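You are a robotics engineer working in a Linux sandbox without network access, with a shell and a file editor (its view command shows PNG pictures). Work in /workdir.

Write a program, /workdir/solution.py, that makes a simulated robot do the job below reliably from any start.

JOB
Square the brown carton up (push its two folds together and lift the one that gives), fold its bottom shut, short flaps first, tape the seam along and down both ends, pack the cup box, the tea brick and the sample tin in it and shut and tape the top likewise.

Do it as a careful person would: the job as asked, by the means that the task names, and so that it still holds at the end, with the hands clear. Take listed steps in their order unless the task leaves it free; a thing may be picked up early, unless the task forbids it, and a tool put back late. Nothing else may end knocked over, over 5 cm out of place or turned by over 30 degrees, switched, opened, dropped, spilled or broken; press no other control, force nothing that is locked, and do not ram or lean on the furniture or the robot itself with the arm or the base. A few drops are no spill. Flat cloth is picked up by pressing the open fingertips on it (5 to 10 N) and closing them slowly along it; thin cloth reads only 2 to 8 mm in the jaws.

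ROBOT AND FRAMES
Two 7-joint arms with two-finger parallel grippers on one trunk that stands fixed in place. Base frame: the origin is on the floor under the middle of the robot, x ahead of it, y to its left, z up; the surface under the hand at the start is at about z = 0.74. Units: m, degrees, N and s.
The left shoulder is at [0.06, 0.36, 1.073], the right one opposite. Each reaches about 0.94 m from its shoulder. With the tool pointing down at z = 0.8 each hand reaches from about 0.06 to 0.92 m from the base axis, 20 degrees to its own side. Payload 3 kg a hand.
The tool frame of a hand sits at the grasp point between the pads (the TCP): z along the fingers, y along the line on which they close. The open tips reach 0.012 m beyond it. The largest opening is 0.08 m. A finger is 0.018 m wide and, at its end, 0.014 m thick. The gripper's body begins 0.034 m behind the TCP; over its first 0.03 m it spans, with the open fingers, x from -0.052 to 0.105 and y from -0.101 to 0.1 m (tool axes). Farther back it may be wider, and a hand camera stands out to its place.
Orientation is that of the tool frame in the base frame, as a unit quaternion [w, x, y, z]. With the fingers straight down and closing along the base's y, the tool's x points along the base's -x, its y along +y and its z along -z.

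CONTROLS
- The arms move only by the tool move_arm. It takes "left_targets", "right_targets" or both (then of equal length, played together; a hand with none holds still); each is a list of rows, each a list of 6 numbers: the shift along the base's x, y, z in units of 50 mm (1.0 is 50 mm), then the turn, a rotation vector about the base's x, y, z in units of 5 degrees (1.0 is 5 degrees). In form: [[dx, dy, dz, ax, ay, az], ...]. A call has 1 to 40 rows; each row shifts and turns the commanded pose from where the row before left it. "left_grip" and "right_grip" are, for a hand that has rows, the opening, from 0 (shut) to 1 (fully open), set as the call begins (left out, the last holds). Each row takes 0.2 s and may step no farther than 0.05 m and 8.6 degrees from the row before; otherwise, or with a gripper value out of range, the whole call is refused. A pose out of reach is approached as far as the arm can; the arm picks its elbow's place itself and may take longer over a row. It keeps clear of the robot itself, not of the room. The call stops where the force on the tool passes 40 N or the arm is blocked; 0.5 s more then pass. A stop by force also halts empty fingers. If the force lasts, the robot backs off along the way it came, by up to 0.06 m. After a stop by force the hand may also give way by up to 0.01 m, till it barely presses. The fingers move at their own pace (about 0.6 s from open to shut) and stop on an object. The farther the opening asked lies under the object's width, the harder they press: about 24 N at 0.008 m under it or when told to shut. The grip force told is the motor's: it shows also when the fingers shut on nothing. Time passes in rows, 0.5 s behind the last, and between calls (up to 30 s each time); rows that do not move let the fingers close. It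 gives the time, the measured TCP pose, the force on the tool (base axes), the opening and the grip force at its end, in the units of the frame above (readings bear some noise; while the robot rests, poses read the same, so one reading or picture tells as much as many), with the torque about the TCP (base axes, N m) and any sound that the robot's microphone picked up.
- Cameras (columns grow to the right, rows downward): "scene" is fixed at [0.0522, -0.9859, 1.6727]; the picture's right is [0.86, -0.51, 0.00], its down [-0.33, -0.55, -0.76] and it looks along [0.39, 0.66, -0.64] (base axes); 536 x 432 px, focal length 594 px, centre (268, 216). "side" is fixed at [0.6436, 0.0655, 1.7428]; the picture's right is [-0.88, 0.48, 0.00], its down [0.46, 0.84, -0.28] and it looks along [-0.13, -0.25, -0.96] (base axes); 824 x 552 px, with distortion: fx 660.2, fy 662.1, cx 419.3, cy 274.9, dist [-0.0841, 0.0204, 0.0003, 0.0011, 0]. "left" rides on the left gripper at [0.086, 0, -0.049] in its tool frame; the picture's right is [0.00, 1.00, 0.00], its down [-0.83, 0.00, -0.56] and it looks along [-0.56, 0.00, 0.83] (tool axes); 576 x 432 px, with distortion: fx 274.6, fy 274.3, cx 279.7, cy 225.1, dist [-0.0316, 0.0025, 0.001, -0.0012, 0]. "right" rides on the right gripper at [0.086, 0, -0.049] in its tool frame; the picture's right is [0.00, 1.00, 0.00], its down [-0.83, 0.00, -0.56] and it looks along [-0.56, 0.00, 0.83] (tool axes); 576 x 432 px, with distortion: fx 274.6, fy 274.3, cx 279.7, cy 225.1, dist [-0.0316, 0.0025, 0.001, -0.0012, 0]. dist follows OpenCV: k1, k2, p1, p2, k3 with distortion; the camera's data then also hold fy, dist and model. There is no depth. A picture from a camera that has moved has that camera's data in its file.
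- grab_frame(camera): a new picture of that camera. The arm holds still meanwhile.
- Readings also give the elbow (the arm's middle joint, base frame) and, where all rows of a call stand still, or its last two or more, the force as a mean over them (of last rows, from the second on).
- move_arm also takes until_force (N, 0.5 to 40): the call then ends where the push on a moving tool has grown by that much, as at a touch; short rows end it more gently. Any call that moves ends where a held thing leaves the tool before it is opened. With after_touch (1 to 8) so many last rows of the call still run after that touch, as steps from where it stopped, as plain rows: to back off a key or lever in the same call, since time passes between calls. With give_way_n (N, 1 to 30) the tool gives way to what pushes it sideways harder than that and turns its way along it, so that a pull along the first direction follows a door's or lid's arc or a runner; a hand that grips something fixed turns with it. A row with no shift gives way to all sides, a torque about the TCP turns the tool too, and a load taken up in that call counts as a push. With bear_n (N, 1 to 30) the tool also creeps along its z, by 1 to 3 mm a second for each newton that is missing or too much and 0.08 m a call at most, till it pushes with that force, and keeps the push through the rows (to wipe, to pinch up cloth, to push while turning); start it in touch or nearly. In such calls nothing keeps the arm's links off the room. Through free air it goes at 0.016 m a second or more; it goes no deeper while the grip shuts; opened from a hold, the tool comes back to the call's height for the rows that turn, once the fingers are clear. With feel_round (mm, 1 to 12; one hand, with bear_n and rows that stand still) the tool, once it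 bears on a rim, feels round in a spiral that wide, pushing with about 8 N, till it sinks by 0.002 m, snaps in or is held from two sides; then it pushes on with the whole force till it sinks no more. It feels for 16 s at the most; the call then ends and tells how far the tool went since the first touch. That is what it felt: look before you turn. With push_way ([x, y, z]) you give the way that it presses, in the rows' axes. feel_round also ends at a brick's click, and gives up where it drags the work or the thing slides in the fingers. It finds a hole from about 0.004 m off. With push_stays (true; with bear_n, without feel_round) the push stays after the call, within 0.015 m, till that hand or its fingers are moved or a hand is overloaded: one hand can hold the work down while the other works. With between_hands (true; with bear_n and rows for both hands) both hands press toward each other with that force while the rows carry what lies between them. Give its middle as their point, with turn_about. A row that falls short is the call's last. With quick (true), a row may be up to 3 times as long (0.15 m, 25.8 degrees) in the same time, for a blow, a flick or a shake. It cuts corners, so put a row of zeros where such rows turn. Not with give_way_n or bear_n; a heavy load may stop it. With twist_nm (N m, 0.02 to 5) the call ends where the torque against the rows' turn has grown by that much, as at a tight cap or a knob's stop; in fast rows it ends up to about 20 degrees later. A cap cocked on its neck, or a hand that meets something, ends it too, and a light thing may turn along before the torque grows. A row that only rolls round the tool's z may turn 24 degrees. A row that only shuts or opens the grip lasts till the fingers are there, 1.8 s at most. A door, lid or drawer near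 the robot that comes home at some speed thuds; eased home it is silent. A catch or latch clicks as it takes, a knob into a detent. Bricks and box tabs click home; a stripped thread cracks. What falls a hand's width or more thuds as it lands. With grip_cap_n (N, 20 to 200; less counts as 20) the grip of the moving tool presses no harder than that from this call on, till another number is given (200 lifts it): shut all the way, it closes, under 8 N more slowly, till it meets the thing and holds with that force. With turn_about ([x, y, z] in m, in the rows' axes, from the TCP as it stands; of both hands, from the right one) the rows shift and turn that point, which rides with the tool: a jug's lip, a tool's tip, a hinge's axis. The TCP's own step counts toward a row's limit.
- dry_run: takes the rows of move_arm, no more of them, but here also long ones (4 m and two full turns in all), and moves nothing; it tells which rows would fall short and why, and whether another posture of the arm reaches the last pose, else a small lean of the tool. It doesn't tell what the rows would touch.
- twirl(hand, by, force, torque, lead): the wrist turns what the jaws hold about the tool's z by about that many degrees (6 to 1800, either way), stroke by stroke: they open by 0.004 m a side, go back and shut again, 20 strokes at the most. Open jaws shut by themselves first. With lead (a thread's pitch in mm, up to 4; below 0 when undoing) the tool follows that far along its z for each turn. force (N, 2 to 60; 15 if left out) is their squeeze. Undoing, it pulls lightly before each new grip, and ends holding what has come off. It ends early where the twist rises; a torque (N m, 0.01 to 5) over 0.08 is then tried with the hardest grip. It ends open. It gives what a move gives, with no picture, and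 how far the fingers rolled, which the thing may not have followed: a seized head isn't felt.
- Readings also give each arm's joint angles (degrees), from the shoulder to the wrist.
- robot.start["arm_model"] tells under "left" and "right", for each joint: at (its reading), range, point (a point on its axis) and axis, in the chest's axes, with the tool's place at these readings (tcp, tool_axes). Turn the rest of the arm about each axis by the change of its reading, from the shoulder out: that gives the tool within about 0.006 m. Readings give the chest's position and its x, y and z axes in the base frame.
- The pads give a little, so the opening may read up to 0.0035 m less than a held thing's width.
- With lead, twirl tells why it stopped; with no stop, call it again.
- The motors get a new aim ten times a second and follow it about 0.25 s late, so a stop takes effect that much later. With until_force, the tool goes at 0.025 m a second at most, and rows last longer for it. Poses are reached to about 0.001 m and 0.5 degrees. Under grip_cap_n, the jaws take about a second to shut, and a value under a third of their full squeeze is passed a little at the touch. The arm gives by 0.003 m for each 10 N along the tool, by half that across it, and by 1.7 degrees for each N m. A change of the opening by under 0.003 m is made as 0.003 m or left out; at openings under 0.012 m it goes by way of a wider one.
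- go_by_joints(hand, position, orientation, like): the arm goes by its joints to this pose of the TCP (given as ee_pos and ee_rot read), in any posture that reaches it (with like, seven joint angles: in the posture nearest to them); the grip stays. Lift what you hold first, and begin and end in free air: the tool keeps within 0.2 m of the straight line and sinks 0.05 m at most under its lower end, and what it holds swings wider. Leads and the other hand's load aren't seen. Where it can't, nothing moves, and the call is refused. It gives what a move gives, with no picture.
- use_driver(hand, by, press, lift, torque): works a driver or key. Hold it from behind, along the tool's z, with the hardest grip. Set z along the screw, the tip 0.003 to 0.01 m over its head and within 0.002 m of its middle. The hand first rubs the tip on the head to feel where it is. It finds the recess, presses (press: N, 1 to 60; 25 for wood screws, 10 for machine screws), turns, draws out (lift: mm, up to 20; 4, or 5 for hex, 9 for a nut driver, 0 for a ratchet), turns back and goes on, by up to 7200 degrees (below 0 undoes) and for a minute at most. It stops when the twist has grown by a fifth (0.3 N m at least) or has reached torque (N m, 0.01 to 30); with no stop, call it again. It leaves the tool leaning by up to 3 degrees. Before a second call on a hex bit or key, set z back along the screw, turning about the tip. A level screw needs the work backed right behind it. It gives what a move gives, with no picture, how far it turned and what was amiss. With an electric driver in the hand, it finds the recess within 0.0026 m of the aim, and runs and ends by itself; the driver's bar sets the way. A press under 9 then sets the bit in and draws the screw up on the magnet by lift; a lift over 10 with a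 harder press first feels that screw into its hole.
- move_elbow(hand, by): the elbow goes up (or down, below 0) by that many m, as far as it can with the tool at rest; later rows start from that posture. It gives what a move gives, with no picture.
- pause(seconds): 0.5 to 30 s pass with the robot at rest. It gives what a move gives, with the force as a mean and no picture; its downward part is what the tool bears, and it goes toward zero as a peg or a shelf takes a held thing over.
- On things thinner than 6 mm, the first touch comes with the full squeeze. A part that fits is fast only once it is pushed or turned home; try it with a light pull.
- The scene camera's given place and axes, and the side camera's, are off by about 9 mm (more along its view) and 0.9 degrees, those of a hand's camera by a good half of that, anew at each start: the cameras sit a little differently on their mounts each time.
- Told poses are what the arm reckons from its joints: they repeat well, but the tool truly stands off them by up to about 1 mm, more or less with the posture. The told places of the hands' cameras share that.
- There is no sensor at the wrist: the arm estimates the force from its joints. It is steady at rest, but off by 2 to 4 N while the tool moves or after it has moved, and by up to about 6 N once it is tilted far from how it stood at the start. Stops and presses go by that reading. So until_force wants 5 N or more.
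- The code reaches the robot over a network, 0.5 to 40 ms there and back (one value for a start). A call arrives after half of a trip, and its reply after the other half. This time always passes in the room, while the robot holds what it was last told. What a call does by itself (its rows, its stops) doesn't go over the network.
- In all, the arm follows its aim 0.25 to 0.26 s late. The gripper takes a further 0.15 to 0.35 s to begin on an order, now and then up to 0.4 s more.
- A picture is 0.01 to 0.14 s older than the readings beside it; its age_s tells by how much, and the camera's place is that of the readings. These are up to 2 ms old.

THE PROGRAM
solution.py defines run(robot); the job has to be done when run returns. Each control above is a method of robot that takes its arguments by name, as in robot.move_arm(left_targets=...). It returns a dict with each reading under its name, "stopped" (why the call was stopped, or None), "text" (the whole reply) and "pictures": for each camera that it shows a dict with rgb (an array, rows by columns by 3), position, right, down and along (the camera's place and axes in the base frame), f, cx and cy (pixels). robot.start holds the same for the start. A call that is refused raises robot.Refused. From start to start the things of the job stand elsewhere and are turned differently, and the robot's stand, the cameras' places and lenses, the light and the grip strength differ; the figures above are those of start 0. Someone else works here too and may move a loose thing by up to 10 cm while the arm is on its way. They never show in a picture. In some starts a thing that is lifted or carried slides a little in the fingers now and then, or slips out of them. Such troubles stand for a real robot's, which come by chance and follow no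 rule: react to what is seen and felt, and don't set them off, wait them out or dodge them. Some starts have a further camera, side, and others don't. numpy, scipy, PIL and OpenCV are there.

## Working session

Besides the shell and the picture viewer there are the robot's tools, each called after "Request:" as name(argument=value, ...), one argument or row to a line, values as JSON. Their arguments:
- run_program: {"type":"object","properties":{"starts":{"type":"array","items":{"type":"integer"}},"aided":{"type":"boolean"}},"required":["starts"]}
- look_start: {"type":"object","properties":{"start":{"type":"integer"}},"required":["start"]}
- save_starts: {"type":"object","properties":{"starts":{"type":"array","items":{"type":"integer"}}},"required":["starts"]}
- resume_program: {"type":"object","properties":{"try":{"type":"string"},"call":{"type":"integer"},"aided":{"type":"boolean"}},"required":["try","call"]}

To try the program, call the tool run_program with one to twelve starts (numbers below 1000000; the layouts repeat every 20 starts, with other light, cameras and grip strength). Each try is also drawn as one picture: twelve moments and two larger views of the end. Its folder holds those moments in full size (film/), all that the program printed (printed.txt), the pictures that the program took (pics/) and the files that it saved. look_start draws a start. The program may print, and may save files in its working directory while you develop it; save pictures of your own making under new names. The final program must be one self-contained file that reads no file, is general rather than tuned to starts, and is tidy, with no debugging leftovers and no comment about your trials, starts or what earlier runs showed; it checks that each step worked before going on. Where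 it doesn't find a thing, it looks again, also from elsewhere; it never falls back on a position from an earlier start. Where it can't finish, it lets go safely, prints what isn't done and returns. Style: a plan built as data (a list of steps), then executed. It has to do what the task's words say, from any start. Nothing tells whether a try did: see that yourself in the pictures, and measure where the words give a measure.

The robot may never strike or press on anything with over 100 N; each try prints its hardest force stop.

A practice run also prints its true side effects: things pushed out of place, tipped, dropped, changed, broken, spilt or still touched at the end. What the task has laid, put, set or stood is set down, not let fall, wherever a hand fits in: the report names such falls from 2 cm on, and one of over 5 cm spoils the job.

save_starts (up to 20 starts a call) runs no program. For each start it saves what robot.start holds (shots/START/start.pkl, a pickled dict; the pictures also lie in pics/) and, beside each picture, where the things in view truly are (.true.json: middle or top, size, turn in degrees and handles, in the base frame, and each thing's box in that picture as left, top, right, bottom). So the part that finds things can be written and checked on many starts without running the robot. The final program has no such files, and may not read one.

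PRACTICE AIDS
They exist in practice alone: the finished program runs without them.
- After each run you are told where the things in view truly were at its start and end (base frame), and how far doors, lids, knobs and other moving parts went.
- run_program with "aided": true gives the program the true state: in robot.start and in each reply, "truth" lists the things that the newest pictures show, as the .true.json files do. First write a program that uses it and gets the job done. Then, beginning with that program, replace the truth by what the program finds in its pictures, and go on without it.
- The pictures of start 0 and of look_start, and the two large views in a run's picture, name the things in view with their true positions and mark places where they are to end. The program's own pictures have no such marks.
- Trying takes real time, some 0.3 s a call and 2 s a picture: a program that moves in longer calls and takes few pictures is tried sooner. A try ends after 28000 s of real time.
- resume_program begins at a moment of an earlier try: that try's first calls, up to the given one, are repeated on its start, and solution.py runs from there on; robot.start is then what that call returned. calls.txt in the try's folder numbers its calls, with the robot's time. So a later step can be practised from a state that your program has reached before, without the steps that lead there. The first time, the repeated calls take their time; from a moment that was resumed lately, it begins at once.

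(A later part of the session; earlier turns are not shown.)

```bash
cd /workdir && cat src/c_view.py src/d_find.py
```

```text
# ------------------------------------------------------------------------------------- cameras

CAMERA_PLACE = vec(0.086, 0, -0.049)
CAMERA_AXES = np.column_stack([Y, unit([-0.826, 0, -0.5636]), unit([-0.5636, 0, 0.826])])
FINGERTIPS = np.array([[-0.0073, -0.0493, 0.006], [-0.0073, 0.0493, 0.006]])
FINGER_HULL = [(x, y, z) for x in (-0.013, 0.013)
               for y, z in ((-0.004, 0.015), (0.017, 0.015), (-0.004, -0.04), (0.04, -0.04))]

# A colour is a stretch in the plane of log(R/G) and log(B/G), the tolerance around it,
# and its range of log(G), all relative to the grey of the table.
COLOURS = {
    'table': ((0, 0), (0, 0), 0.07, -0.75, 0.33),
    'card': ((0.21, -0.31), (0.33, -0.50), 0.16, -2.0, 0.6),
    'tape': ((0.38, -0.66), (0.50, -0.85), 0.14, -1.5, 0.6),
    'red': ((0.65, -0.08), (1.1, -0.08), 0.25, -1.8, 0.4),
    'red or tape': ((0.5, -0.8), (0.9, -0.2), 0.45, -2.2, 0.6),
    'blue': ((-0.25, 0.35), (-0.65, 0.7), 0.2, -2.0, 0.3),
    'green': ((-0.27, -0.17), (-0.7, -0.3), 0.16, -2.4, 0.1),
    'cream': ((0.085, -0.18), (0.05, -0.225), 0.08, -1.3, 1.0),
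    'lit cream': ((0.085, -0.18), (0.085, -0.18), 0.07, -0.25, 1.0),
}


def aim_camera(eye, target, down):
    """Hand pose that puts its camera at `eye`, looking at `target`, with `down` toward the fingers."""
    along = unit(target - eye)
    down = unit(down - along * (down @ along))
    rot = np.column_stack([np.cross(down, along), down, along]) @ CAMERA_AXES.T
    return eye - rot @ CAMERA_PLACE, rot


class View:
    """An undistorted picture of a hand camera, and the place it was taken from."""

    def __init__(self, picture, opening):
        self.lens = np.array([[picture['f'], 0, picture['cx']],
                              [0, picture.get('fy', picture['f']), picture['cy']], [0, 0, 1]])
        raw = np.ascontiguousarray(picture['rgb'])
        self.rgb = cv2.undistort(raw, self.lens, np.array(picture.get('dist', np.zeros(5)), float))
        self.told_eye = np.array(picture['position'], float)
        self.told_axes = Rotation.from_matrix(
            np.column_stack([picture['right'], picture['down'], picture['along']])).as_matrix()
        self.correct(np.zeros(6))
        self.clear = np.full(raw.shape[:2], 1, np.uint8)
        self.opening = opening
        self.tint = self.light = None

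    def correct(self, error):
        """Applies the camera's mounting error: a shift and a rotation vector in its own axes."""
        self.eye = self.told_eye + self.told_axes @ error[:3]
        self.axes = self.told_axes @ Rotation.from_rotvec(error[3:]).as_matrix()
        return self

    def develop(self, error, grey):
        """Corrects the place, takes the colours relative to the table's grey and masks the fingers."""
        self.correct(error)
        level = np.log(cv2.GaussianBlur(self.rgb.astype(np.float32), (0, 0), 0.7) + 8) - grey.astype(np.float32)
        self.light = level[..., 1]
        self.tint = np.dstack([level[..., 0] - self.light, level[..., 2] - self.light])
        for side in (1, -1):
            finger = [(x, side * (self.opening / 2 + y), z) for x, y, z in FINGER_HULL]
            self.hide(self.from_hand(np.array(finger)))
        return self

    def hide(self, points):
        cv2.fillConvexPoly(self.clear, cv2.convexHull(self.project(points).astype(np.int32)), 0)

    def colour(self, name):
        """How much each pixel is of one of the COLOURS, from 0 to 1."""
        first, last, tolerance, darkest, brightest = COLOURS[name]
        span = np.subtract(last, first).astype(np.float32)
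        offset = self.tint - np.float32(first)
        along = np.clip(offset @ span / (span @ span + 1e-9), 0, 1)
        miss = np.linalg.norm(offset - along[..., None] * span, axis=2) / tolerance
        lit = np.minimum(self.light - darkest, brightest - self.light) / 0.1
        return np.clip(1.5 - miss, 0, 1) * np.clip(0.5 + lit, 0, 1)

    def mask(self, colours):
        """Where the first of these colours is, and the others close by it."""
        main = self.colour(colours[0])
        near = cv2.dilate(main, np.ones((21, 21), np.uint8))
        return np.max([main] + [np.minimum(self.colour(name), near) for name in colours[1:]], axis=0)

    def sample(self, image, points):
        """Values of `image` at the points' pixels, and whether these are in view."""
        pixels = self.project(points).astype(np.float32).reshape(-1, points.shape[-2], 2)
        values = cv2.remap(image, pixels, None, cv2.INTER_LINEAR)
        seen = cv2.remap(self.clear, pixels, None, cv2.INTER_NEAREST)
        return values.reshape(points.shape[:-1]), seen.reshape(points.shape[:-1]) > 0

    def from_hand(self, points):
        """Base coordinates of points given in the frame of the hand that carries the camera."""
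        return self.told_eye + (points - CAMERA_PLACE) @ CAMERA_AXES @ self.told_axes.T

    def project(self, points):
        p = (np.asarray(points) - self.eye) @ self.axes @ self.lens.T
        return p[..., :2] / np.maximum(p[..., 2:], 1e-3)

    def rays(self, pixels):
        pixels = np.asarray(pixels, float)
        return np.insert(pixels, 2, 1, axis=-1) @ np.linalg.inv(self.lens).T @ self.axes.T

    def on_plane(self, pixels, z):
        rays = self.rays(pixels)
        return self.eye + rays * (z - self.eye[2]) / np.minimum(rays[..., 2:], -1e-3)


def table_grey(views):
    """The logarithm of the table's colour as one camera sees it."""
    levels = []
    for view in views:
        pixels = np.dstack(np.meshgrid(np.arange(0, view.rgb.shape[1], 4), np.arange(0, 300, 4)))
        level = np.log(view.rgb[pixels[..., 1], pixels[..., 0]] + 8.0)
        spot = view.on_plane(pixels, TABLE)
        middle = (np.abs(spot[..., 0] - 0.48) < 0.14) & (np.abs(spot[..., 1] + 0.1) < 0.5)
        levels.append(level[middle & (np.ptp(level, axis=2) < 0.25)])
    return np.median(np.vstack(levels), axis=0)


def fingertip_pixels(views):
    """Centres of the two black fingertips, which alone stay dark in all of the views."""
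    grey = np.max([cv2.cvtColor(v.rgb, cv2.COLOR_RGB2GRAY) for v in views], axis=0)
    centres = []
    for col, row in views[0].project(views[0].from_hand(FINGERTIPS)).astype(int):
        top, left = max(row - 70, 0), max(col - 70, 0)
        window = grey[top:row + 70, left:col + 70]
        dark = window < 0.55 * np.percentile(window, 6) + 0.45 * np.percentile(window, 45)
        labels, count = ndimage.label(ndimage.binary_opening(dark, iterations=4))
        sizes = ndimage.sum_labels(dark, labels, range(1, count + 1))
        centres.append(vec(*ndimage.center_of_mass(labels == 1 + np.argmax(sizes))[::-1]) + (left, top))
    return np.array(centres)


def mounting_error(views):
    """The camera's error on its mount, from the fingertips and from features seen in several views."""
    sift = cv2.SIFT_create(contrastThreshold=0.02, enable_precise_upscale=True)
    features = [sift.detectAndCompute(cv2.cvtColor(v.rgb, cv2.COLOR_RGB2GRAY), None) for v in views]
    pairs = []
    for (a, (keys_a, desc_a)), (b, (keys_b, desc_b)) in itertools.combinations(zip(views, features), 2):
        good = [m for m, n in cv2.BFMatcher().knnMatch(desc_a, desc_b, k=2) if m.distance < 0.8 * n.distance]
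        pix_a = np.array([keys_a[m.queryIdx].pt for m in good]).reshape(-1, 2)
        pix_b = np.array([keys_b[m.trainIdx].pt for m in good]).reshape(-1, 2)
        moved = np.linalg.norm(pix_a - pix_b, axis=1) > 4
        pairs.append((a, b, pix_a[moved], pix_b[moved]))
    tips = fingertip_pixels(views)
    spread = vec(0.004, 0.004, 0.004, 0.008, 0.008, 0.008)

    def epipolar_misses():
        out = []
        for a, b, pix_a, pix_b in pairs:
            base, ray_a, ray_b = b.eye - a.eye, a.rays(pix_a), b.rays(pix_b)
            line_a, line_b = np.cross(ray_b, base) @ a.axes, np.cross(base, ray_a) @ b.axes
            norm = np.sqrt((line_a[:, :2] ** 2 + line_b[:, :2] ** 2).sum(1))
            out.append((np.cross(base, ray_a) * ray_b).sum(1) / norm * a.lens[0, 0])
        return np.concatenate(out)

    def residuals(scaled, keep, gate):
        for view in views:
            view.correct(scaled * spread)
        misses = epipolar_misses()[keep]
        softened = misses / np.sqrt(1 + (3 * misses / gate) ** 2)
        tip_misses = views[0].project(views[0].from_hand(FINGERTIPS)) - tips
        return np.r_[softened, 3 * tip_misses.ravel(), 0.5 * scaled]

    scaled = np.zeros(6)
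    for gate in (15, 5, 2):
        keep = np.abs(epipolar_misses()) < gate
        scaled = optimize.least_squares(residuals, scaled, args=(keep, gate)).x
    return scaled * spread


# ----------------------------------------------------------------------------- shapes of things

LENGTH, WIDTH = 0.204, 0.144        # of the carton, between the middles of its walls
WALL, FLAP, CARD = 0.111, 0.071, 0.0035
GOODS = {'cup box': (0.1, 0.054, 0.044), 'tea brick': (0.09, 0.052, 0.026), 'sample tin': (0.055, 0.055, 0.044)}
GUN_REEL = vec(-0.106, 0.0605, 0)   # the gun's frame: roller at 0, x toward the nose, y up in use
GUN_MIDDLE = 0.029                  # the height of its middle plane as it lies


def block(xs, ys, zs):
    return np.array(list(itertools.product(xs, ys, zs)), float)


GUN_HANDLE = block((-0.294, -0.165), (0.0234, 0.0446), (-0.0125, 0.0145))


def cylinder(radius, zs, centre=(0, 0)):
    return np.array([(centre[0] + radius * cos(a), centre[1] + radius * sin(a), z)
                     for a in range(0, 360, 15) for z in zs])


@dataclass
class Thing:
    """Something on the table. `form(*joints)` lists its convex parts, in its own frame."""
    form: callable
    colours: tuple
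    period: int = 360               # its looks repeat after this turn
    joints: tuple = ()
    slack: tuple = ()               # how far each joint may be from its expected value
    bulk: tuple = ()                # further parts, which are not of its colours
    screens: tuple = ()             # such parts that may hide its outline
    size: tuple = ()
    roll: int = 0                   # about its length: 180 upside down, 90 or -90 on edge
    x: float = 0.0
    y: float = 0.0
    yaw: float = 0.0
    quality: float = 0.0

    @property
    def place(self):
        return vec(self.x, self.y, TABLE)

    def placed(self, parts):
        rot = turn(Z, self.yaw)
        return [part @ rot.T + self.place for part in parts]

    def parts(self, whole=False):
        return self.placed([*self.form(*self.joints), *(self.bulk + self.screens if whole else ())])

    def moved(self, place, yaw):
        return replace(self, x=place[0], y=place[1], yaw=yaw)


def flat_carton():
    """The flat carton. Its x points to the fold that gives, its y to the top flaps."""
    parts = [block((-0.1695, 0.1695), (-0.0555, 0.0555), (0.002, 0.011)),
             block((-0.1673, 0.1673), (-0.125, 0.125), (0.002, 0.011))]
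    for part in parts:
        part[1::2, 2] += 0.02 * part[1::2, 0]
    return Thing(lambda: parts, ('card',), 180)


def lying_tube(angle):
    """The carton on its front wall, turned like the flat one. `angle` is how far its side walls have risen."""
    def form(angle):
        lean = vec(cos(angle), 0, sin(angle)) * WIDTH
        front = block((-LENGTH / 2, LENGTH / 2), (-0.125, 0.125), (0,)) - lean * X / 2
        return [np.vstack([front, front + lean + Z * CARD])]
    return Thing(form, ('card',), 180, (angle,), (15,))


def box(length, width, height, short=None, long=None):
    """The carton as a box. Its upper flaps, if given, lean inward from upright by these angles."""
    def form(shear, *angles):
        x, y = length / 2 - 0.0027, width / 2 - 0.0027     # its corners are open by the card's thickness
        parts = [block((-x, x), (-y, y), (0, height))]
        for out, angle in zip((Y, -Y, X, -X), angles):
            along = np.cross(Z, out)
            hinge = out * (LENGTH if out[0] else WIDTH) / 2 + Z * (height - (0.004 if out[0] else 0))
            tip = hinge + FLAP * (Z * cos(angle) - out * sin(angle))
            half = along * ((WIDTH if out[0] else LENGTH) / 2 - 0.004)
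            parts.append(np.array([hinge + half, hinge - half, tip + half, tip - half]))
        return [part + np.outer(part[:, 1], X) * sin(shear) for part in parts]

    angles = (() if long is None else (long, long)) + (() if short is None else (short, short))
    return Thing(form, ('card', 'tape'), 180, (0, *angles), (3, *[20] * len(angles)),
                 size=(length, width, height))


def good(name, size):
    """One of the goods, lying so that it has this length, width and height."""
    length, width, height = size
    if name != 'sample tin':
        body = block((-length / 2, length / 2), (-width / 2, width / 2), (0, height))
    elif length == width:
        body = cylinder(width / 2, (0, height))
    else:
        body = cylinder(height / 2, (-width / 2, width / 2)) @ turn(X, 90).T + Z * height / 2
    colours = {'sample tin': ('green', 'cream'), 'cup box': ('blue',), 'tea brick': ('cream',)}[name]
    return Thing(lambda: [body], colours, 180, size=size)


def gun():
    """The tape gun, lying right side up and known by its red handle and hub."""
    parts = [GUN_HANDLE + Z * GUN_MIDDLE, cylinder(0.0363, (0.0543,), GUN_REEL)]
    rest = np.vstack([cylinder(0.056, (0, 0.058), GUN_REEL), cylinder(0.014, (0, 0.058)),
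                      block((-0.18, -0.01), (0.015, 0.04), (0, 0.058))])
    return Thing(lambda: parts, ('red',), bulk=(rest,))


def fallen_gun(roll):
    """The tape gun's reel, roller, handle and grey side plate, at rest after a roll about its length."""
    reel, roller = cylinder(0.054, (-0.025, 0.025), GUN_REEL), cylinder(0.013, (-0.025, 0.025))
    plate = np.insert([(-0.184, 0.015), (-0.184, 0.079), (-0.075, 0.079), (0.013, 0.003), (0, -0.013)], 2, -GUN_MIDDLE, axis=1)
    rot = turn(Y, {90: -7, -90: -21.5}.get(roll, 0)) @ turn(X, roll)
    floor = Z * ((reel @ rot.T)[:, 2].min() - 0.004 * (roll > -90))
    *parts, plate = [part @ rot.T - floor for part in (reel, roller, GUN_HANDLE, plate)]
    return Thing(lambda: parts, ('red or tape',), screens=(plate,), roll=roll)


# ------------------------------------------------------------------------------- finding things

CELL = 0.004
GRID = np.dstack(np.meshgrid(np.arange(0.12, 0.96, CELL), np.arange(-0.9, 0.7, CELL), indexing='ij'))


def near(place, radius):
    return np.linalg.norm(GRID - place[:2], axis=2) < radius


def paint(shape, polygons, origin):
    """A map of that shape on which the convex hulls of the polygons are set."""
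    image = np.zeros(shape, np.uint8)
    for points in polygons:
        cells = (np.asarray(points)[:, :2] - origin)[:, ::-1] / CELL
        cv2.fillConvexPoly(image, cv2.convexHull(np.round(cells * 8).astype(np.int32)), 1, shift=3)
    return image


def plan_view(views, images, z):
    """The mean of the views' images on the level plane at z, and how many of them see each cell."""
    samples = [view.sample(image, np.insert(GRID, 2, z, axis=2)) for view, image in zip(views, images)]
    count = sum(seen.astype(np.float32) for _, seen in samples)
    return sum(values * seen for values, seen in samples) / np.maximum(count, 1), count


def guesses(views, masks, thing, allowed, count=3):
    """The likeliest poses of the thing, by matching its ground plan to the views."""
    heights = np.vstack(thing.form(*thing.joints))[:, 2]
    seen, _ = plan_view(views, masks, TABLE + min(heights.max(), 0.05))
    reach = int(np.linalg.norm(np.vstack(thing.form(*thing.joints))[:, :2], axis=1).max() / CELL) + 6
    best, best_yaw = np.full(seen.shape, -1.0), np.zeros(seen.shape)
    for yaw in range(0, thing.period, 6):
        inside = paint((2 * reach + 1,) * 2, thing.moved((0, 0), yaw).parts(), -reach * CELL)
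        around = cv2.dilate(inside, np.ones((9, 9), np.uint8)) - inside
        kernel = inside / inside.sum() - 0.6 * around / around.sum()
        score = cv2.filter2D(seen, -1, kernel, borderType=cv2.BORDER_CONSTANT)
        best_yaw[score > best] = yaw
        best = np.maximum(best, score)
    best[~allowed] = -1
    poses = []
    while len(poses) < count and best.max() > 0.15:
        cell = np.unravel_index(best.argmax(), best.shape)
        poses.append(thing.moved(GRID[cell], best_yaw[cell]))
        best[np.linalg.norm(GRID - GRID[cell], axis=2) < 0.025] = -1
    return poses


def outline(view, thing):
    """Points on the silhouette, as weights on the parts' corners, and its outward normals there."""
    parts = thing.parts()
    screens = [cv2.convexHull(view.project(part).astype(np.float32)) for part in thing.placed(thing.screens)]
    corners = view.project(np.vstack(parts))
    starts = np.cumsum([0] + [len(part) for part in parts])
    hulls = [a + cv2.convexHull(corners[a:b].astype(np.float32), returnPoints=False).ravel()
             for a, b in zip(starts, starts[1:])]
    weights, normals = [], []
    for hull in hulls:
        others = screens + [corners[other].astype(np.float32) for other in hulls if other is not hull]
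        for a, b in zip(hull, np.roll(hull, -1)):
            edge = corners[b] - corners[a]
            normal = vec(edge[1], -edge[0]) / (np.linalg.norm(edge) + 1e-9)
            count = int(min(np.linalg.norm(edge) / 6 + 0.7, 40))
            for share in (np.arange(count) + 0.5) / max(count, 1):
                beyond = tuple(corners[a] + share * edge + 3 * normal)
                if all(cv2.pointPolygonTest(other, beyond, False) < 0 for other in others):
                    row = np.zeros(len(corners))
                    row[a], row[b] = 1 - share, share
                    weights.append(row)
                    normals.append(normal)
    return np.reshape(weights, (-1, len(corners))), np.reshape(normals, (-1, 2))


def edges(view, mask, thing, reach):
    """For the silhouette's points in view: weights, normals, the nearest edge's pixel, its contrast."""
    weights, normals = outline(view, thing)
    pixels = view.project(weights @ np.vstack(thing.parts()))
    offsets = np.arange(-reach - 3, reach + 4)
    probes = (pixels[:, None] + normals[:, None] * offsets[:, None]).astype(np.float32)
    if not len(probes):
        return weights, normals, pixels, np.zeros(0)
    profile = cv2.remap(mask, probes, None, cv2.INTER_LINEAR)
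    in_view = cv2.remap(view.clear, probes, None, cv2.INTER_NEAREST)[:, reach:reach + 7].all(axis=1)
    windows = np.lib.stride_tricks.sliding_window_view(profile, 7, axis=1)
    contrast = (windows[..., :3] - windows[..., 4:]).mean(axis=2)
    pick = np.argmax(contrast - 0.2 * np.abs(offsets[3:-3]) / reach, axis=1)
    rows = np.arange(len(pick))
    falls = np.maximum(-np.diff(windows[rows, pick], axis=1), 0)
    offset = pick - reach + falls @ np.arange(-2.5, 3) / (falls.sum(axis=1) + 1e-6)
    found = pixels + normals * offset[:, None]
    return weights[in_view], normals[in_view], found[in_view], contrast[rows, pick][in_view]


def fit(views, masks, thing):
    """Draws the thing's silhouette onto the edges in the views; its quality is the share that lies on one."""
    start = np.r_[thing.x, thing.y, thing.yaw, thing.joints]
    scale = np.r_[0.03, 0.03, 15, thing.slack]

    def posed(change):
        x, y, yaw, *joints = start + change * scale
        return replace(thing, x=x, y=y, yaw=yaw, joints=tuple(joints))

    def misses(change, matches):
        corners = np.vstack(posed(change).parts())
        return np.concatenate([((view.project(weights @ corners) - found) * normals).sum(axis=1)
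                               for view, (weights, normals, found, _) in zip(views, matches)])

    change = np.zeros(len(start))
    for reach in (20, 14, 9, 5, 3):
        matches = [edges(view, mask, posed(change), reach) for view, mask in zip(views, masks)]
        strong = np.concatenate([contrast for *_, contrast in matches]) > 0.35
        if strong.sum() < max(8, 3 * len(views)):
            return replace(thing, quality=0)
        change = optimize.least_squares(lambda c: np.r_[misses(c, matches)[strong], 2 * c], change,
                                        loss='soft_l1', f_scale=reach / 5, max_nfev=8).x
    on_edge = strong & (np.abs(misses(change, matches)) < 2.5)
    return replace(posed(change), quality=on_edge.sum() / (len(on_edge) + 5))


def locate(views, variants, allowed, expected=None):
    """The variant and pose that suit the views best, looked for on the allowed cells; or None."""
    masks = [view.mask(variants[0].colours) for view in views]
    starts = [guess for thing in variants for guess in guesses(views, masks, thing, allowed)]
    if expected is not None:
        starts = [replace(guess, yaw=expected.yaw + wrap(guess.yaw - expected.yaw, 180) * own)
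                  for guess in starts for own in (0, 1)]
        starts += [thing.moved(expected.place, expected.yaw) for thing in variants]
    return max((fit(views, masks, start) for start in starts), key=lambda thing: thing.quality, default=None)


def printed_end_first(views, flat):
    """The flat carton, turned so that its x points to the end that bears the red print."""
    spots = np.dstack(np.meshgrid(np.arange(0, 0.15, 0.002), np.arange(-0.03, 0.03, 0.002), 0.012)).reshape(1, -1, 3)

    def redness(yaw):
        samples = [view.sample(view.tint.sum(axis=2), spots @ turn(Z, yaw).T + flat.place) for view in views]
        values = np.concatenate([values[seen] for values, seen in samples])
        return np.percentile(values, 93) - np.median(values) if len(values) > 300 else 0.06

    return replace(flat, yaw=wrap(max((flat.yaw, flat.yaw + 180), key=redness)))


def bare_table(views, things):
    """The cells of the table that are empty but for these things."""
    looks = []
    for view in views:
        slope = np.hypot(*np.gradient(cv2.GaussianBlur(view.light, (0, 0), 1.0)))
        looks.append(cv2.GaussianBlur(view.colour('table'), (0, 0), 1.0) * np.clip(2 - slope / 0.03, 0, 1))
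        for part in [part for thing in things for part in thing.parts(whole=True)]:
            middle = part.mean(axis=0)
            view.hide(part + 0.008 * np.sign(part - middle))
    bare, count = plan_view(views, looks, TABLE)
    covered = paint(bare.shape, [part for thing in things for part in thing.parts(whole=True)], GRID[0, 0])
    distance = CELL * ndimage.distance_transform_edt(covered == 0)
    covered = (distance < 0.012) | (distance < 0.05) & (count < 2)
    bare = ndimage.binary_opening((bare > 0.55) & (count > 0) | covered, np.ones((5, 5)))
    labels, _ = ndimage.label(bare)
    return labels == np.bincount(labels[bare]).argmax()
```

```bash
cd /workdir && cat src/e_layout.py src/g_main.py; cat dev/hook.py; cat dv.py
```

```text
# ------------------------------------------------------------------------- sharing out the table

# Rectangles (xs, ys) around a spot, which the carton and the hands sweep low over the table.
WORK_ZONE = [((-0.13, 0.18), (-0.27, 0.235)), ((-0.035, 0.035), (0, 0.285))]
TAPING_ZONE = [((-0.1, 0.19), (-0.16, 0.13))]
FLAT_FROM_WORK = vec(0, -0.047, 0)  # squaring up brings the carton's middle back by this

# The outermost low points of an open hand, in its own frame.
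HAND_POINTS = np.vstack([block((-0.009, 0.009), (-0.05, -0.036, 0.036, 0.05), (0.012,)),
                         block((-0.025, 0.025), (-0.101, -0.07, 0.07, 0.101), (-0.036,)),
                         block((0.105,), (-0.02, 0.02), (-0.034,)), block((-0.052,), (-0.02, 0.02), (-0.047,))])


def cover(polygons):
    return paint(GRID.shape[:2], polygons, GRID[0, 0]) > 0


def ground_plans(things):
    return cover([part for thing in things for part in thing.parts(whole=True)])


def look_up(chart, points):
    return ndimage.map_coordinates(chart, np.moveaxis((points[..., :2] - GRID[0, 0]) / CELL, -1, 0),
                                   order=1, mode='nearest')


def rectangles(zone, place=np.zeros(3), yaw=0):
    return [block(xs, ys, (0,)) @ turn(Z, yaw).T + place for xs, ys in zone]


def overlap(chart, polygons):
    """For each cell, the area in which the polygons, put there, would overlap the chart's cells."""
    reach = int(np.abs(np.vstack(polygons)[:, :2]).max() / CELL) + 2
    kernel = paint((2 * reach + 1,) * 2, polygons, -reach * CELL).astype(np.float32)
    return np.round(cv2.filter2D(chart.astype(np.float32), -1, kernel, borderType=cv2.BORDER_REPLICATE)) * CELL ** 2


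def cheapest(cost):
    return vec(*GRID[np.unravel_index(cost.argmin(), cost.shape)], TABLE)


class Table:
    """What stands on the table and stays there."""

    def __init__(self, bare):
        bare = ~ndimage.binary_propagation(ndimage.binary_erosion(~bare, np.ones((5, 5))), mask=~bare)     # without shadows' edges
        self.edge = float(np.median(GRID[bare.argmax(axis=0), 0, 0][bare.any(axis=0)]))
        self.taken = ~bare & (GRID[..., 0] > self.edge + 0.015)
        slope = 1.4 * CELL * ndimage.distance_transform_edt(self.taken)
        self.heights = np.where(self.taken, np.maximum(slope, 0.055), 0)

    def clash(self, place, rot, others):
        """How deep an open hand in this pose would reach into anything."""
        heights = self.heights
        for part in [part for thing in others for part in thing.parts(whole=True)]:
            heights = np.maximum(heights, cover([part]) * (part[:, 2].max() - TABLE))
        points = HAND_POINTS @ rot.T + place
        return max(0, (look_up(ndimage.maximum_filter(heights, 3), points) - (points[:, 2] - TABLE)).max())

    def drag_way(self, flat, goal, others):
        """Poses (x, y, yaw) that lead the flat carton to its goal with the most room on the way."""
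        taken = self.taken | ground_plans(others)
        room = CELL * (ndimage.distance_transform_edt(~taken) - ndimage.distance_transform_edt(taken))
        rim = np.array([complex(x, y) for x in np.linspace(-0.17, 0.17, 18) for y in np.linspace(-0.125, 0.125, 13)
                        if abs(x) > 0.169 or abs(y) > 0.124])
        start = vec(flat.x, flat.y, flat.yaw)
        whole = vec(goal.x - flat.x, goal.y - flat.y, wrap(goal.yaw - flat.yaw))
        ways = []
        for share, dx, dy, turns in itertools.product((0, 0.5, 1), (0, -0.03, -0.06, -0.09), (0, -0.04, 0.04),
                                                      ((0, 1), (0.5, 0.5), (0, 0), (1, 1))):
            stops = [start, *(start + whole * (share, share, done) + (dx, dy, 0) for done in turns), start + whole]
            steps = [int(np.abs((b - a) / (0.012, 0.012, 4)).max()) + 1 for a, b in zip(stops, stops[1:])]
            way = np.vstack([start] + [np.linspace(a, b, n + 1)[1:] for a, b, n in zip(stops, stops[1:], steps)])
            points = (way[:, :1] + 1j * way[:, 1:2]) + rim * np.exp(1j * np.radians(way[:, 2:]))
            tight = np.maximum(0.015 - look_up(room, np.dstack([points.real, points.imag])).min(axis=1), 0)
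            overhang = max(0, max(self.edge + 0.08, 0.37) - way[:, 0].min())
            ways.append((len(way) + 100 * tight.sum() + 3000 * (tight.max() + overhang), way))
        return min(ways, key=lambda entry: entry[0])[1]


@dataclass
class Layout:
    work: np.ndarray                # where the carton is folded, rolled and packed
    taping: np.ndarray
    flat: Thing                     # the flat carton, lying ready
    needed: np.ndarray              # the cells that the goods have to keep off


def parking_place(table, needed, thing, others):
    """The thing, moved to the nearest place off the needed cells where fingers fit round it; or None."""
    def fingers(other):
        return [((-0.016, 0.016), (-other.size[1] / 2 - 0.028, other.size[1] / 2 + 0.028))]

    body = [((-thing.size[0] / 2 - 0.008, thing.size[0] / 2 + 0.008), (-thing.size[1] / 2 - 0.006, thing.size[1] / 2 + 0.006))]
    solid = table.taken | ground_plans(others)
    reserved = cover([part for other in others if other.size and not other.joints and not (needed & ground_plans([other])).any()
                      for part in rectangles(fingers(other), other.place, other.yaw)])
    barred = solid | needed | reserved | (GRID[..., 0] < table.edge + 0.01)
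    crowded = ndimage.gaussian_filter(solid.astype(np.float32), 0.03 / CELL)
    options = []
    for yaw in (0, 90):
        fits = (overlap(barred, rectangles(body, yaw=yaw)) + overlap(solid, rectangles(fingers(thing), yaw=yaw)) == 0)
        fits &= (np.abs(GRID[..., 0] - 0.55) < 0.2) & (np.abs(GRID[..., 1] - 0.22) < 0.2)
        cost = np.where(fits, np.linalg.norm(GRID - thing.place[:2], axis=2) + 0.1 * crowded, np.inf)
        options.append((cost.min() + abs(wrap(yaw - thing.yaw, 180)) / 3000, thing.moved(cheapest(cost), yaw)))
    cost, parked = min(options, key=lambda option: option[0])
    return parked if cost < np.inf else None


def in_the_way(things, needed):
    """Names of the goods that lie on needed cells, the largest first."""
    return [name for name in GOODS if (needed & ground_plans([things[name]])).any()]


def lay_out(table, things):
    """Chooses the spots for the work: within easy reach, clear of what stays, with few goods to move."""
    x, y = GRID[..., 0], GRID[..., 1]
    fixed = table.taken | ground_plans([things['tape gun']])
    cost = 3000 * overlap(fixed, rectangles(WORK_ZONE)) + 30 * np.abs(x - 0.5) + 8 * np.abs(y + 0.05)
    cost += sum(0.3 * (overlap(ground_plans([things[name]]), rectangles(WORK_ZONE)) > 0) for name in GOODS)
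    cost[(x < max(0.42, table.edge + 0.12)) | (x > 0.54) | (y < -0.2) | (y > 0.06)] = np.inf
    while cost.min() < np.inf:
        work = cheapest(cost)
        cost[near(work, 0.015)] = np.inf
        taping_cost = 3000 * overlap(table.taken, rectangles(TAPING_ZONE)) + 30 * np.abs(x - 0.49) + 15 * np.abs(y + 0.03)
        taping_cost[(x < max(0.425, table.edge + 0.1)) | (np.abs(y - work[1] - 0.03) > 0.075)] = np.inf
        taping = cheapest(taping_cost)
        flat = things['carton'].moved(work + FLAT_FROM_WORK, -90)
        way = table.drag_way(things['carton'], flat, [things['tape gun']])
        swept = ndimage.binary_dilation(ground_plans([flat.moved(pose, pose[2]) for pose in way]), iterations=3)
        needed = swept | cover(rectangles(WORK_ZONE, work) + rectangles(TAPING_ZONE, taping))
        trial = dict(things)
        for name in in_the_way(things, needed):
            trial[name] = parking_place(table, needed, trial.pop(name), [t for t in trial.values() if t])
        if all(trial.values()):
            return Layout(work, taping, flat, needed)
    raise Failed('the table has no room for the work')


# ------------------------------------------------------------------------------------- the plan


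@dataclass
class Step:
    text: str
    action: callable
    check: callable = None          # looks whether it worked; without one, the action has looked itself
    tries: int = 3


def looks(yaw, *size, **flaps):
    return partial(carton_is, shape=box(*size, **flaps), yaw=yaw)


def packing(name, colour, **details):
    return Step(f'pack the {name}', partial(pack, name=name, **details),
                partial(is_packed, name=name, colour=colour), tries=6)


def taping(face, height):
    return Step(f'tape the {face}', partial(tape, height=height), partial(is_taped, height=height), tries=7)


PLAN = [
    Step('survey the table', survey),
    Step('make room for the carton', park_goods, room_is_made, tries=6),
    Step('lay the flat carton ready', lay_ready),
    Step('square the carton up', square_up, is_square),
    Step('stand it bottom up',
         partial(roll, way=1, half=OUTER[0] / 2, heights=(0.0735, 0.1255), grasp=(-0.015, 0.04), lean=45, yaw=-90),
         looks(-90, *OUTER, HIGH, short=0, long=0)),
    Step('fold the short bottom flaps', fold_short_bottom, looks(-90, *OUTER, HIGH, long=0)),
    Step('turn its seam away from the robot', swing_round, looks(0, *OUTER, HIGH, long=0)),
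    Step('fold the long bottom flaps', partial(fold_long, hinge=HIGH, start=0), looks(0, *OUTER, HIGH, long=52)),
    Step('set it for taping the bottom', partial(twist, spot='taping', yaw=TAPING_YAW, height=HIGH),
         looks(TAPING_YAW, *OUTER, HIGH, long=52)),
    taping('bottom', HIGH),
    Step('set it straight', partial(twist, spot='work', yaw=0, height=HIGH), looks(0, *OUTER, HIGH + 0.002)),
    Step('roll it onto its end', partial(roll, way=-1, half=OUTER[1] / 2, heights=(0.092, 0.104), grasp=(-0.005, 0.048)),
         looks(0, HIGH + 0.002, OUTER[1], OUTER[0])),
    Step('roll it upright', partial(roll, way=-1, half=OUTER[1] / 2, heights=(0.104, 0.092), grasp=(-0.012, 0.035)),
         looks(0, *OUTER, LOW, short=0, long=0)),
    Step('open its top wide', splay, looks(0, *OUTER, LOW, short=0, long=-56)),
    packing('cup box', 'blue', along=0.034, camera=180, lowest=0.816),
    packing('tea brick', 'lit cream', along=0.0, camera=90, lowest=0.822),
    packing('sample tin', 'green', along=-0.061, camera=0, lowest=0.823, lean=15),
    Step('fold the short top flaps', fold_short_top, goods_are_covered),
    Step('fold the long top flaps', partial(fold_long, hinge=LOW, start=-60), looks(0, *OUTER, LOW, long=48)),
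    Step('set it for taping the top', partial(twist, spot='taping', yaw=TAPING_YAW, height=LOW),
         looks(TAPING_YAW, *OUTER, LOW, long=48)),
    taping('top', LOW),
]


def withdraw(job):
    """Lifts the hands clear, puts back what one of them holds, and opens them."""
    arms = job.arms
    if arms.load and arms.load[1] == 'carton':
        arms.load = None
    for hand in HANDS:
        with suppress(Failed):
            if not arms.load:
                arms.grip(hand, min(arms.opening(hand) + 0.012, 0.08))
            arms.go(hand, at_height(arms.aim[hand][0], np.clip(arms.aim[hand][0][2] + 0.12, 1.0, 1.2)), step=0.025)
    name = arms.load and arms.load[1]
    with suppress(Failed):
        if name == 'tape gun':
            put_gun_back(job)
        elif name:
            set_down(job, name, job.things[name])


def carry_out(job, step):
    """Tries the step till it is seen to have worked. Tells whether it has."""
    for _ in range(step.tries):
        try:
            step.action(job)
            if step.check is None:
                return True
        except Failed as trouble:
            print(f'{step.text}: {trouble}')
            if isinstance(trouble, Slipped):
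                job.things[trouble.name].quality = 0
            withdraw(job)
        try:
            if step.check is not None and step.check(job):
                return True
        except Failed as trouble:
            print(f'{step.text}: {trouble}')
            break
    return False


def run(robot):
    job = Job(Arms(robot))
    for index, step in enumerate(PLAN):
        if not carry_out(job, step):
            withdraw(job)
            print('Not done:', '; '.join(left.text for left in PLAN[index:]))
            return
    print('All steps are done.')


# ================================================================= DEV HOOK
import pickle, base64, time, traceback
np.set_printoptions(precision=3, suppress=True, linewidth=200)
LOG = open('log.txt', 'w')
def log(*a): LOG.write(' '.join(map(str, a)) + '\n'); LOG.flush()
class Proxy:
    def __init__(s, r, n=0):
        s._r = r; s.start = r.start; s.Refused = r.Refused; s.n = n; s.truth = {}; s.last = r.start; s.fresh = {}; s.job = None
    def __getattr__(s, k):
        f = getattr(s._r, k)
        def call(**kw):
            o = f(**kw); s.n += 1; s.last = o
            for t in o.get('truth') or []:
                b = s.truth.get(t['name'])
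                if b and 'centre' in t and 'now' not in t and t['name'] in GOODS and np.linalg.norm(np.subtract(t['centre'], b['centre'])) > 0.006 and not (s.job and s.job.arms.load):
                    log('  MOVED', t['name'], np.array(b['centre']), np.array(t['centre']), t['yaw'], t['tilt'])
            for t in o.get('truth') or []: s.truth[t['name']] = t; s.fresh[t['name']] = t
            if k == 'grab_frame':
                log(f'   .{s.n} pic {kw["camera"]}')
            else:
                hs = [h for h in HANDS if h + '_targets' in kw or kw.get('hand') == h] or HANDS
                log(f'   .{s.n} {o["clock"]:.0f}s {k[:4]}', *[f"{h[0]}{np.array(o[h+'_ee_pos'])} F{np.round(o[h+'_wrist_force']).astype(int)} g{o[h+'_grip_width']*1000:.0f} q{np.round(o[h+'_joint angles']).astype(int)}" for h in hs], (o.get('stopped') or '')[:70].replace('stopped in ', ''), o.get('heard') or '', changed(o), gun_note(s, o) if 'right' in hs else '')
            return o
        return call
def gun_note(P, o):
    t = [t for t in o.get('truth') or [] if t['name'] == 'red tape gun']
    if not t or not 0.012 < o['right_grip_width'] < 0.03: return ''
    w, *xyz = o['right_ee_rot']; R = Rotation.from_quat([*xyz, w]).as_matrix() @ HAND_ON_GUN.T
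    d = (vec(*t[0]['centre']) - o['right_ee_pos']) @ R + GUN_GRIP - vec(-0.1415, 0.0505, 0)
    return 'GUN%s tilt%d/%d G%.0f' % (np.round(d * 1000).astype(int), t[0]['tilt'], np.degrees(np.arccos(R[2, 2])), o['right_grip_force'])
def angles(o):
    T = {t['name']: t for t in o.get('truth') or []} if 'clock' in o else o
    return ' '.join(''.join(w[0] for w in k.split()[2:]) + '=%d' % t['now'] for k, t in sorted(T.items()) if 'now' in t and 'carton' in k and abs(t['now']) > 1.5 and 'back wall' not in k and 'left wall' not in k)
def true_carton(T, flat):
    g = lambda n: vec(*T['brown carton' + n]['centre'])
    if flat and 'brown carton' in T: return g('') + heading(T['brown carton']['yaw']) * 0.07, T['brown carton']['yaw']
    for a, b in ((' left wall', ' right wall'), ('', ' back wall')):
        if 'brown carton' + a in T and 'brown carton' + b in T and 'centre' in T['brown carton' + a]:
            d = g(b) - g(a)
            if np.hypot(*d[:2]) > 0.1: return (g(a) + g(b)) / 2, yaw_of(d)
    return None
_see = see_carton
def see_carton(job, *variants):
    P = job.arms.robot; P.fresh = {}; t0 = time.process_time()
    try:
        return _see(job, *variants)
    finally:
        c = job.carton; tc = true_carton(P.fresh, not variants[0].joints)
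        log('  SEE carton %.3f %.3f %.1f' % (c.x, c.y, c.yaw), 'q%.2f' % c.quality, np.round(c.joints), 'err', None if tc is None else (np.round((c.place - tc[0])[:2] * 1000, 1), round(wrap(c.yaw - tc[1], 90), 1)), angles(P.fresh), 'cpu %.1f' % (time.process_time() - t0))
_locate = locate
def locate(views, variants, *a):
    f = _locate(views, variants, *a)
    log('    locate', variants[0].colours[0], None if f is None else '%.4f %.4f %.1f q%.2f %s' % (f.x, f.y, f.yaw, f.quality, np.round(f.joints)))
    return f
_thing = see_thing
def see_thing(job, name, *a):
    c = _thing(job, name, *a); t = job.arms.robot.truth.get('red tape gun' if 'gun' in name else name)
    if t:
        p = vec(*t['centre']) - ('gun' in name) * turn(Z, t['yaw']) @ vec(-0.1415, 0.0505, 0)
        log('  SEE', name, 'q%.2f' % c.quality, 'err', np.round((c.place - p)[:2] * 1000, 1), round(wrap(c.yaw - t['yaw'], c.period), 1), 'tilt', t['tilt'])
    return c
_hw = handle_width
def handle_width(view):
    w = _hw(view); log('  CHECK handle %.1f' % (w * 1000)); return w
def dump(job, index):
    th = lambda t: None if t is None else (t.x, t.y, t.yaw, t.size, t.joints)
    L = job.layout
    S = {k: v for k, v in vars(job).items() if k not in ('arms', 'things', 'layout', 'gun_rest', 'table')}
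    pickle.dump(dict(index=index, n=job.arms.robot.n, rest=S, things={k: th(t) for k, t in job.things.items()}, gun=th(job.gun_rest), aim=job.arms.aim,
                     table=job.table and vars(job.table), layout=L and (L.work, L.taping, th(L.flat), L.needed)), open(f'state_{index}.pkl', 'wb'))
def restore(job, S):
    mv = lambda t, v: None if v is None else replace(t.moved(v[:2], v[2]), quality=1)
    S['rest'].pop('held', 0)
    vars(job).update(S['rest']); job.table = Table.__new__(Table); job.table.__init__(~S['table']['taken'] & (GRID[..., 0] >= S['table']['edge'])); job.arms.aim = S['aim']
    for k, v in S['things'].items():
        job.things[k] = mv(good(k, v[3]) if k in GOODS else gun() if 'gun' in k else flat_carton() if S['index'] < 4 else box(*OUTER, LOW), v)
    if S['index'] >= 4:
        ch = ALL[S['index'] - 1].raw
        shape = ch.keywords['shape'] if getattr(ch, 'func', 0) is carton_is else lying_tube(87) if S['index'] == 4 else box(*OUTER, HIGH + .002) if S['index'] == 10 else box(*OUTER, LOW, long=-56) if S['index'] == 18 else box(*OUTER, LOW, short=0, long=-56)
        job.things['carton'] = mv(shape, S['things']['carton'])
    job.gun_rest = mv(gun(), S['gun'] or S['things']['tape gun']); w, t, f, n = S['layout']; job.layout = Layout(w, t, mv(flat_carton(), f), n)
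def wrap_step(index, step):
    action = step.action; step.raw = step.check
    def act(job, **kw):
        if job.arms.robot.at != index: dump(job, index)
        job.arms.robot.at = index
        log(f'STEP {index} {step.text} call {job.arms.robot.n} t={job.arms.reply["clock"]:.0f}')
        try: action(job, **kw)
        except Failed as e:
            log('  FAILED', e); raise
        if index == 0: log('  layout', job.layout.work, job.layout.taping, 'edge', job.table.edge, {k: (round(t.x, 3), round(t.y, 3), round(t.yaw)) for k, t in job.things.items()})
    step.action = act
    check = step.check
    def chk(job):
        try: r = check(job)
        except Failed as e:
            log('  FAILED check', e); raise
        if not r: log('  FAILED check')
        return r
    if check: step.check = chk
_print = print
def print(*a):
    if str(a[0]).startswith('CHECK'): log(' ', *a)
    else: _print(*a)
_run, _Job, ALL = run, Job, list(PLAN)
def run(robot):
    global Job
    S = pickle.loads(zlib.decompress(base64.b64decode(STATE))) if STATE else None
    P = Proxy(robot, S['n'] if S else 0); P.at = -1
    for i, s in enumerate(PLAN): wrap_step(i, s)
    del PLAN[STOP:]
    jobs = []
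    def Job(arms):
        job = _Job(arms); jobs.append(job); P.job = job
        if S: restore(job, S)
        return job
    if S: del PLAN[:S['index']]
    try: _run(P)
    except Exception: log(traceback.format_exc()); print(traceback.format_exc()[-600:])
    if P.at == STOP - 1: dump(jobs[0], STOP)
    log('END call', P.n, P.last.get('clock'), angles(P.truth))
import zlib
_was = {}
def changed(o):
    out = []
    for w in angles(o).split():
        k, v = w.split('=')
        if abs(int(v) - _was.get(k, 0)) > 1: out.append(w); _was[k] = int(v)
    return ' '.join(out)
#!/usr/bin/env python3
# dv.py [STOP] [RUN INDEX] : build dev solution; with RUN INDEX resume state
import sys,glob,zlib,base64,pickle,os,py_compile
a=sys.argv[1:]; stop=int(a[0]) if a else 99; st=''
if len(a)>2:
    d=sorted(glob.glob('/workdir/runs/'+a[1]+'*'))[-1]; raw=open(f'{d}/state_{a[2]}.pkl','rb').read(); st=base64.b64encode(zlib.compress(raw)).decode(); print(os.path.basename(d),'call',pickle.loads(raw)['n'])
s=''.join(open(f).read() for f in sorted(glob.glob('/workdir/src/*.py')))+open('/workdir/dev/hook.py').read()+f'STOP={stop}\nSTATE={st!r}\n'
if os.environ.get('X'): s+=open(os.environ['X']).read()
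open('/workdir/solution.py','w').write(s); py_compile.compile('/workdir/solution.py',doraise=True)
```

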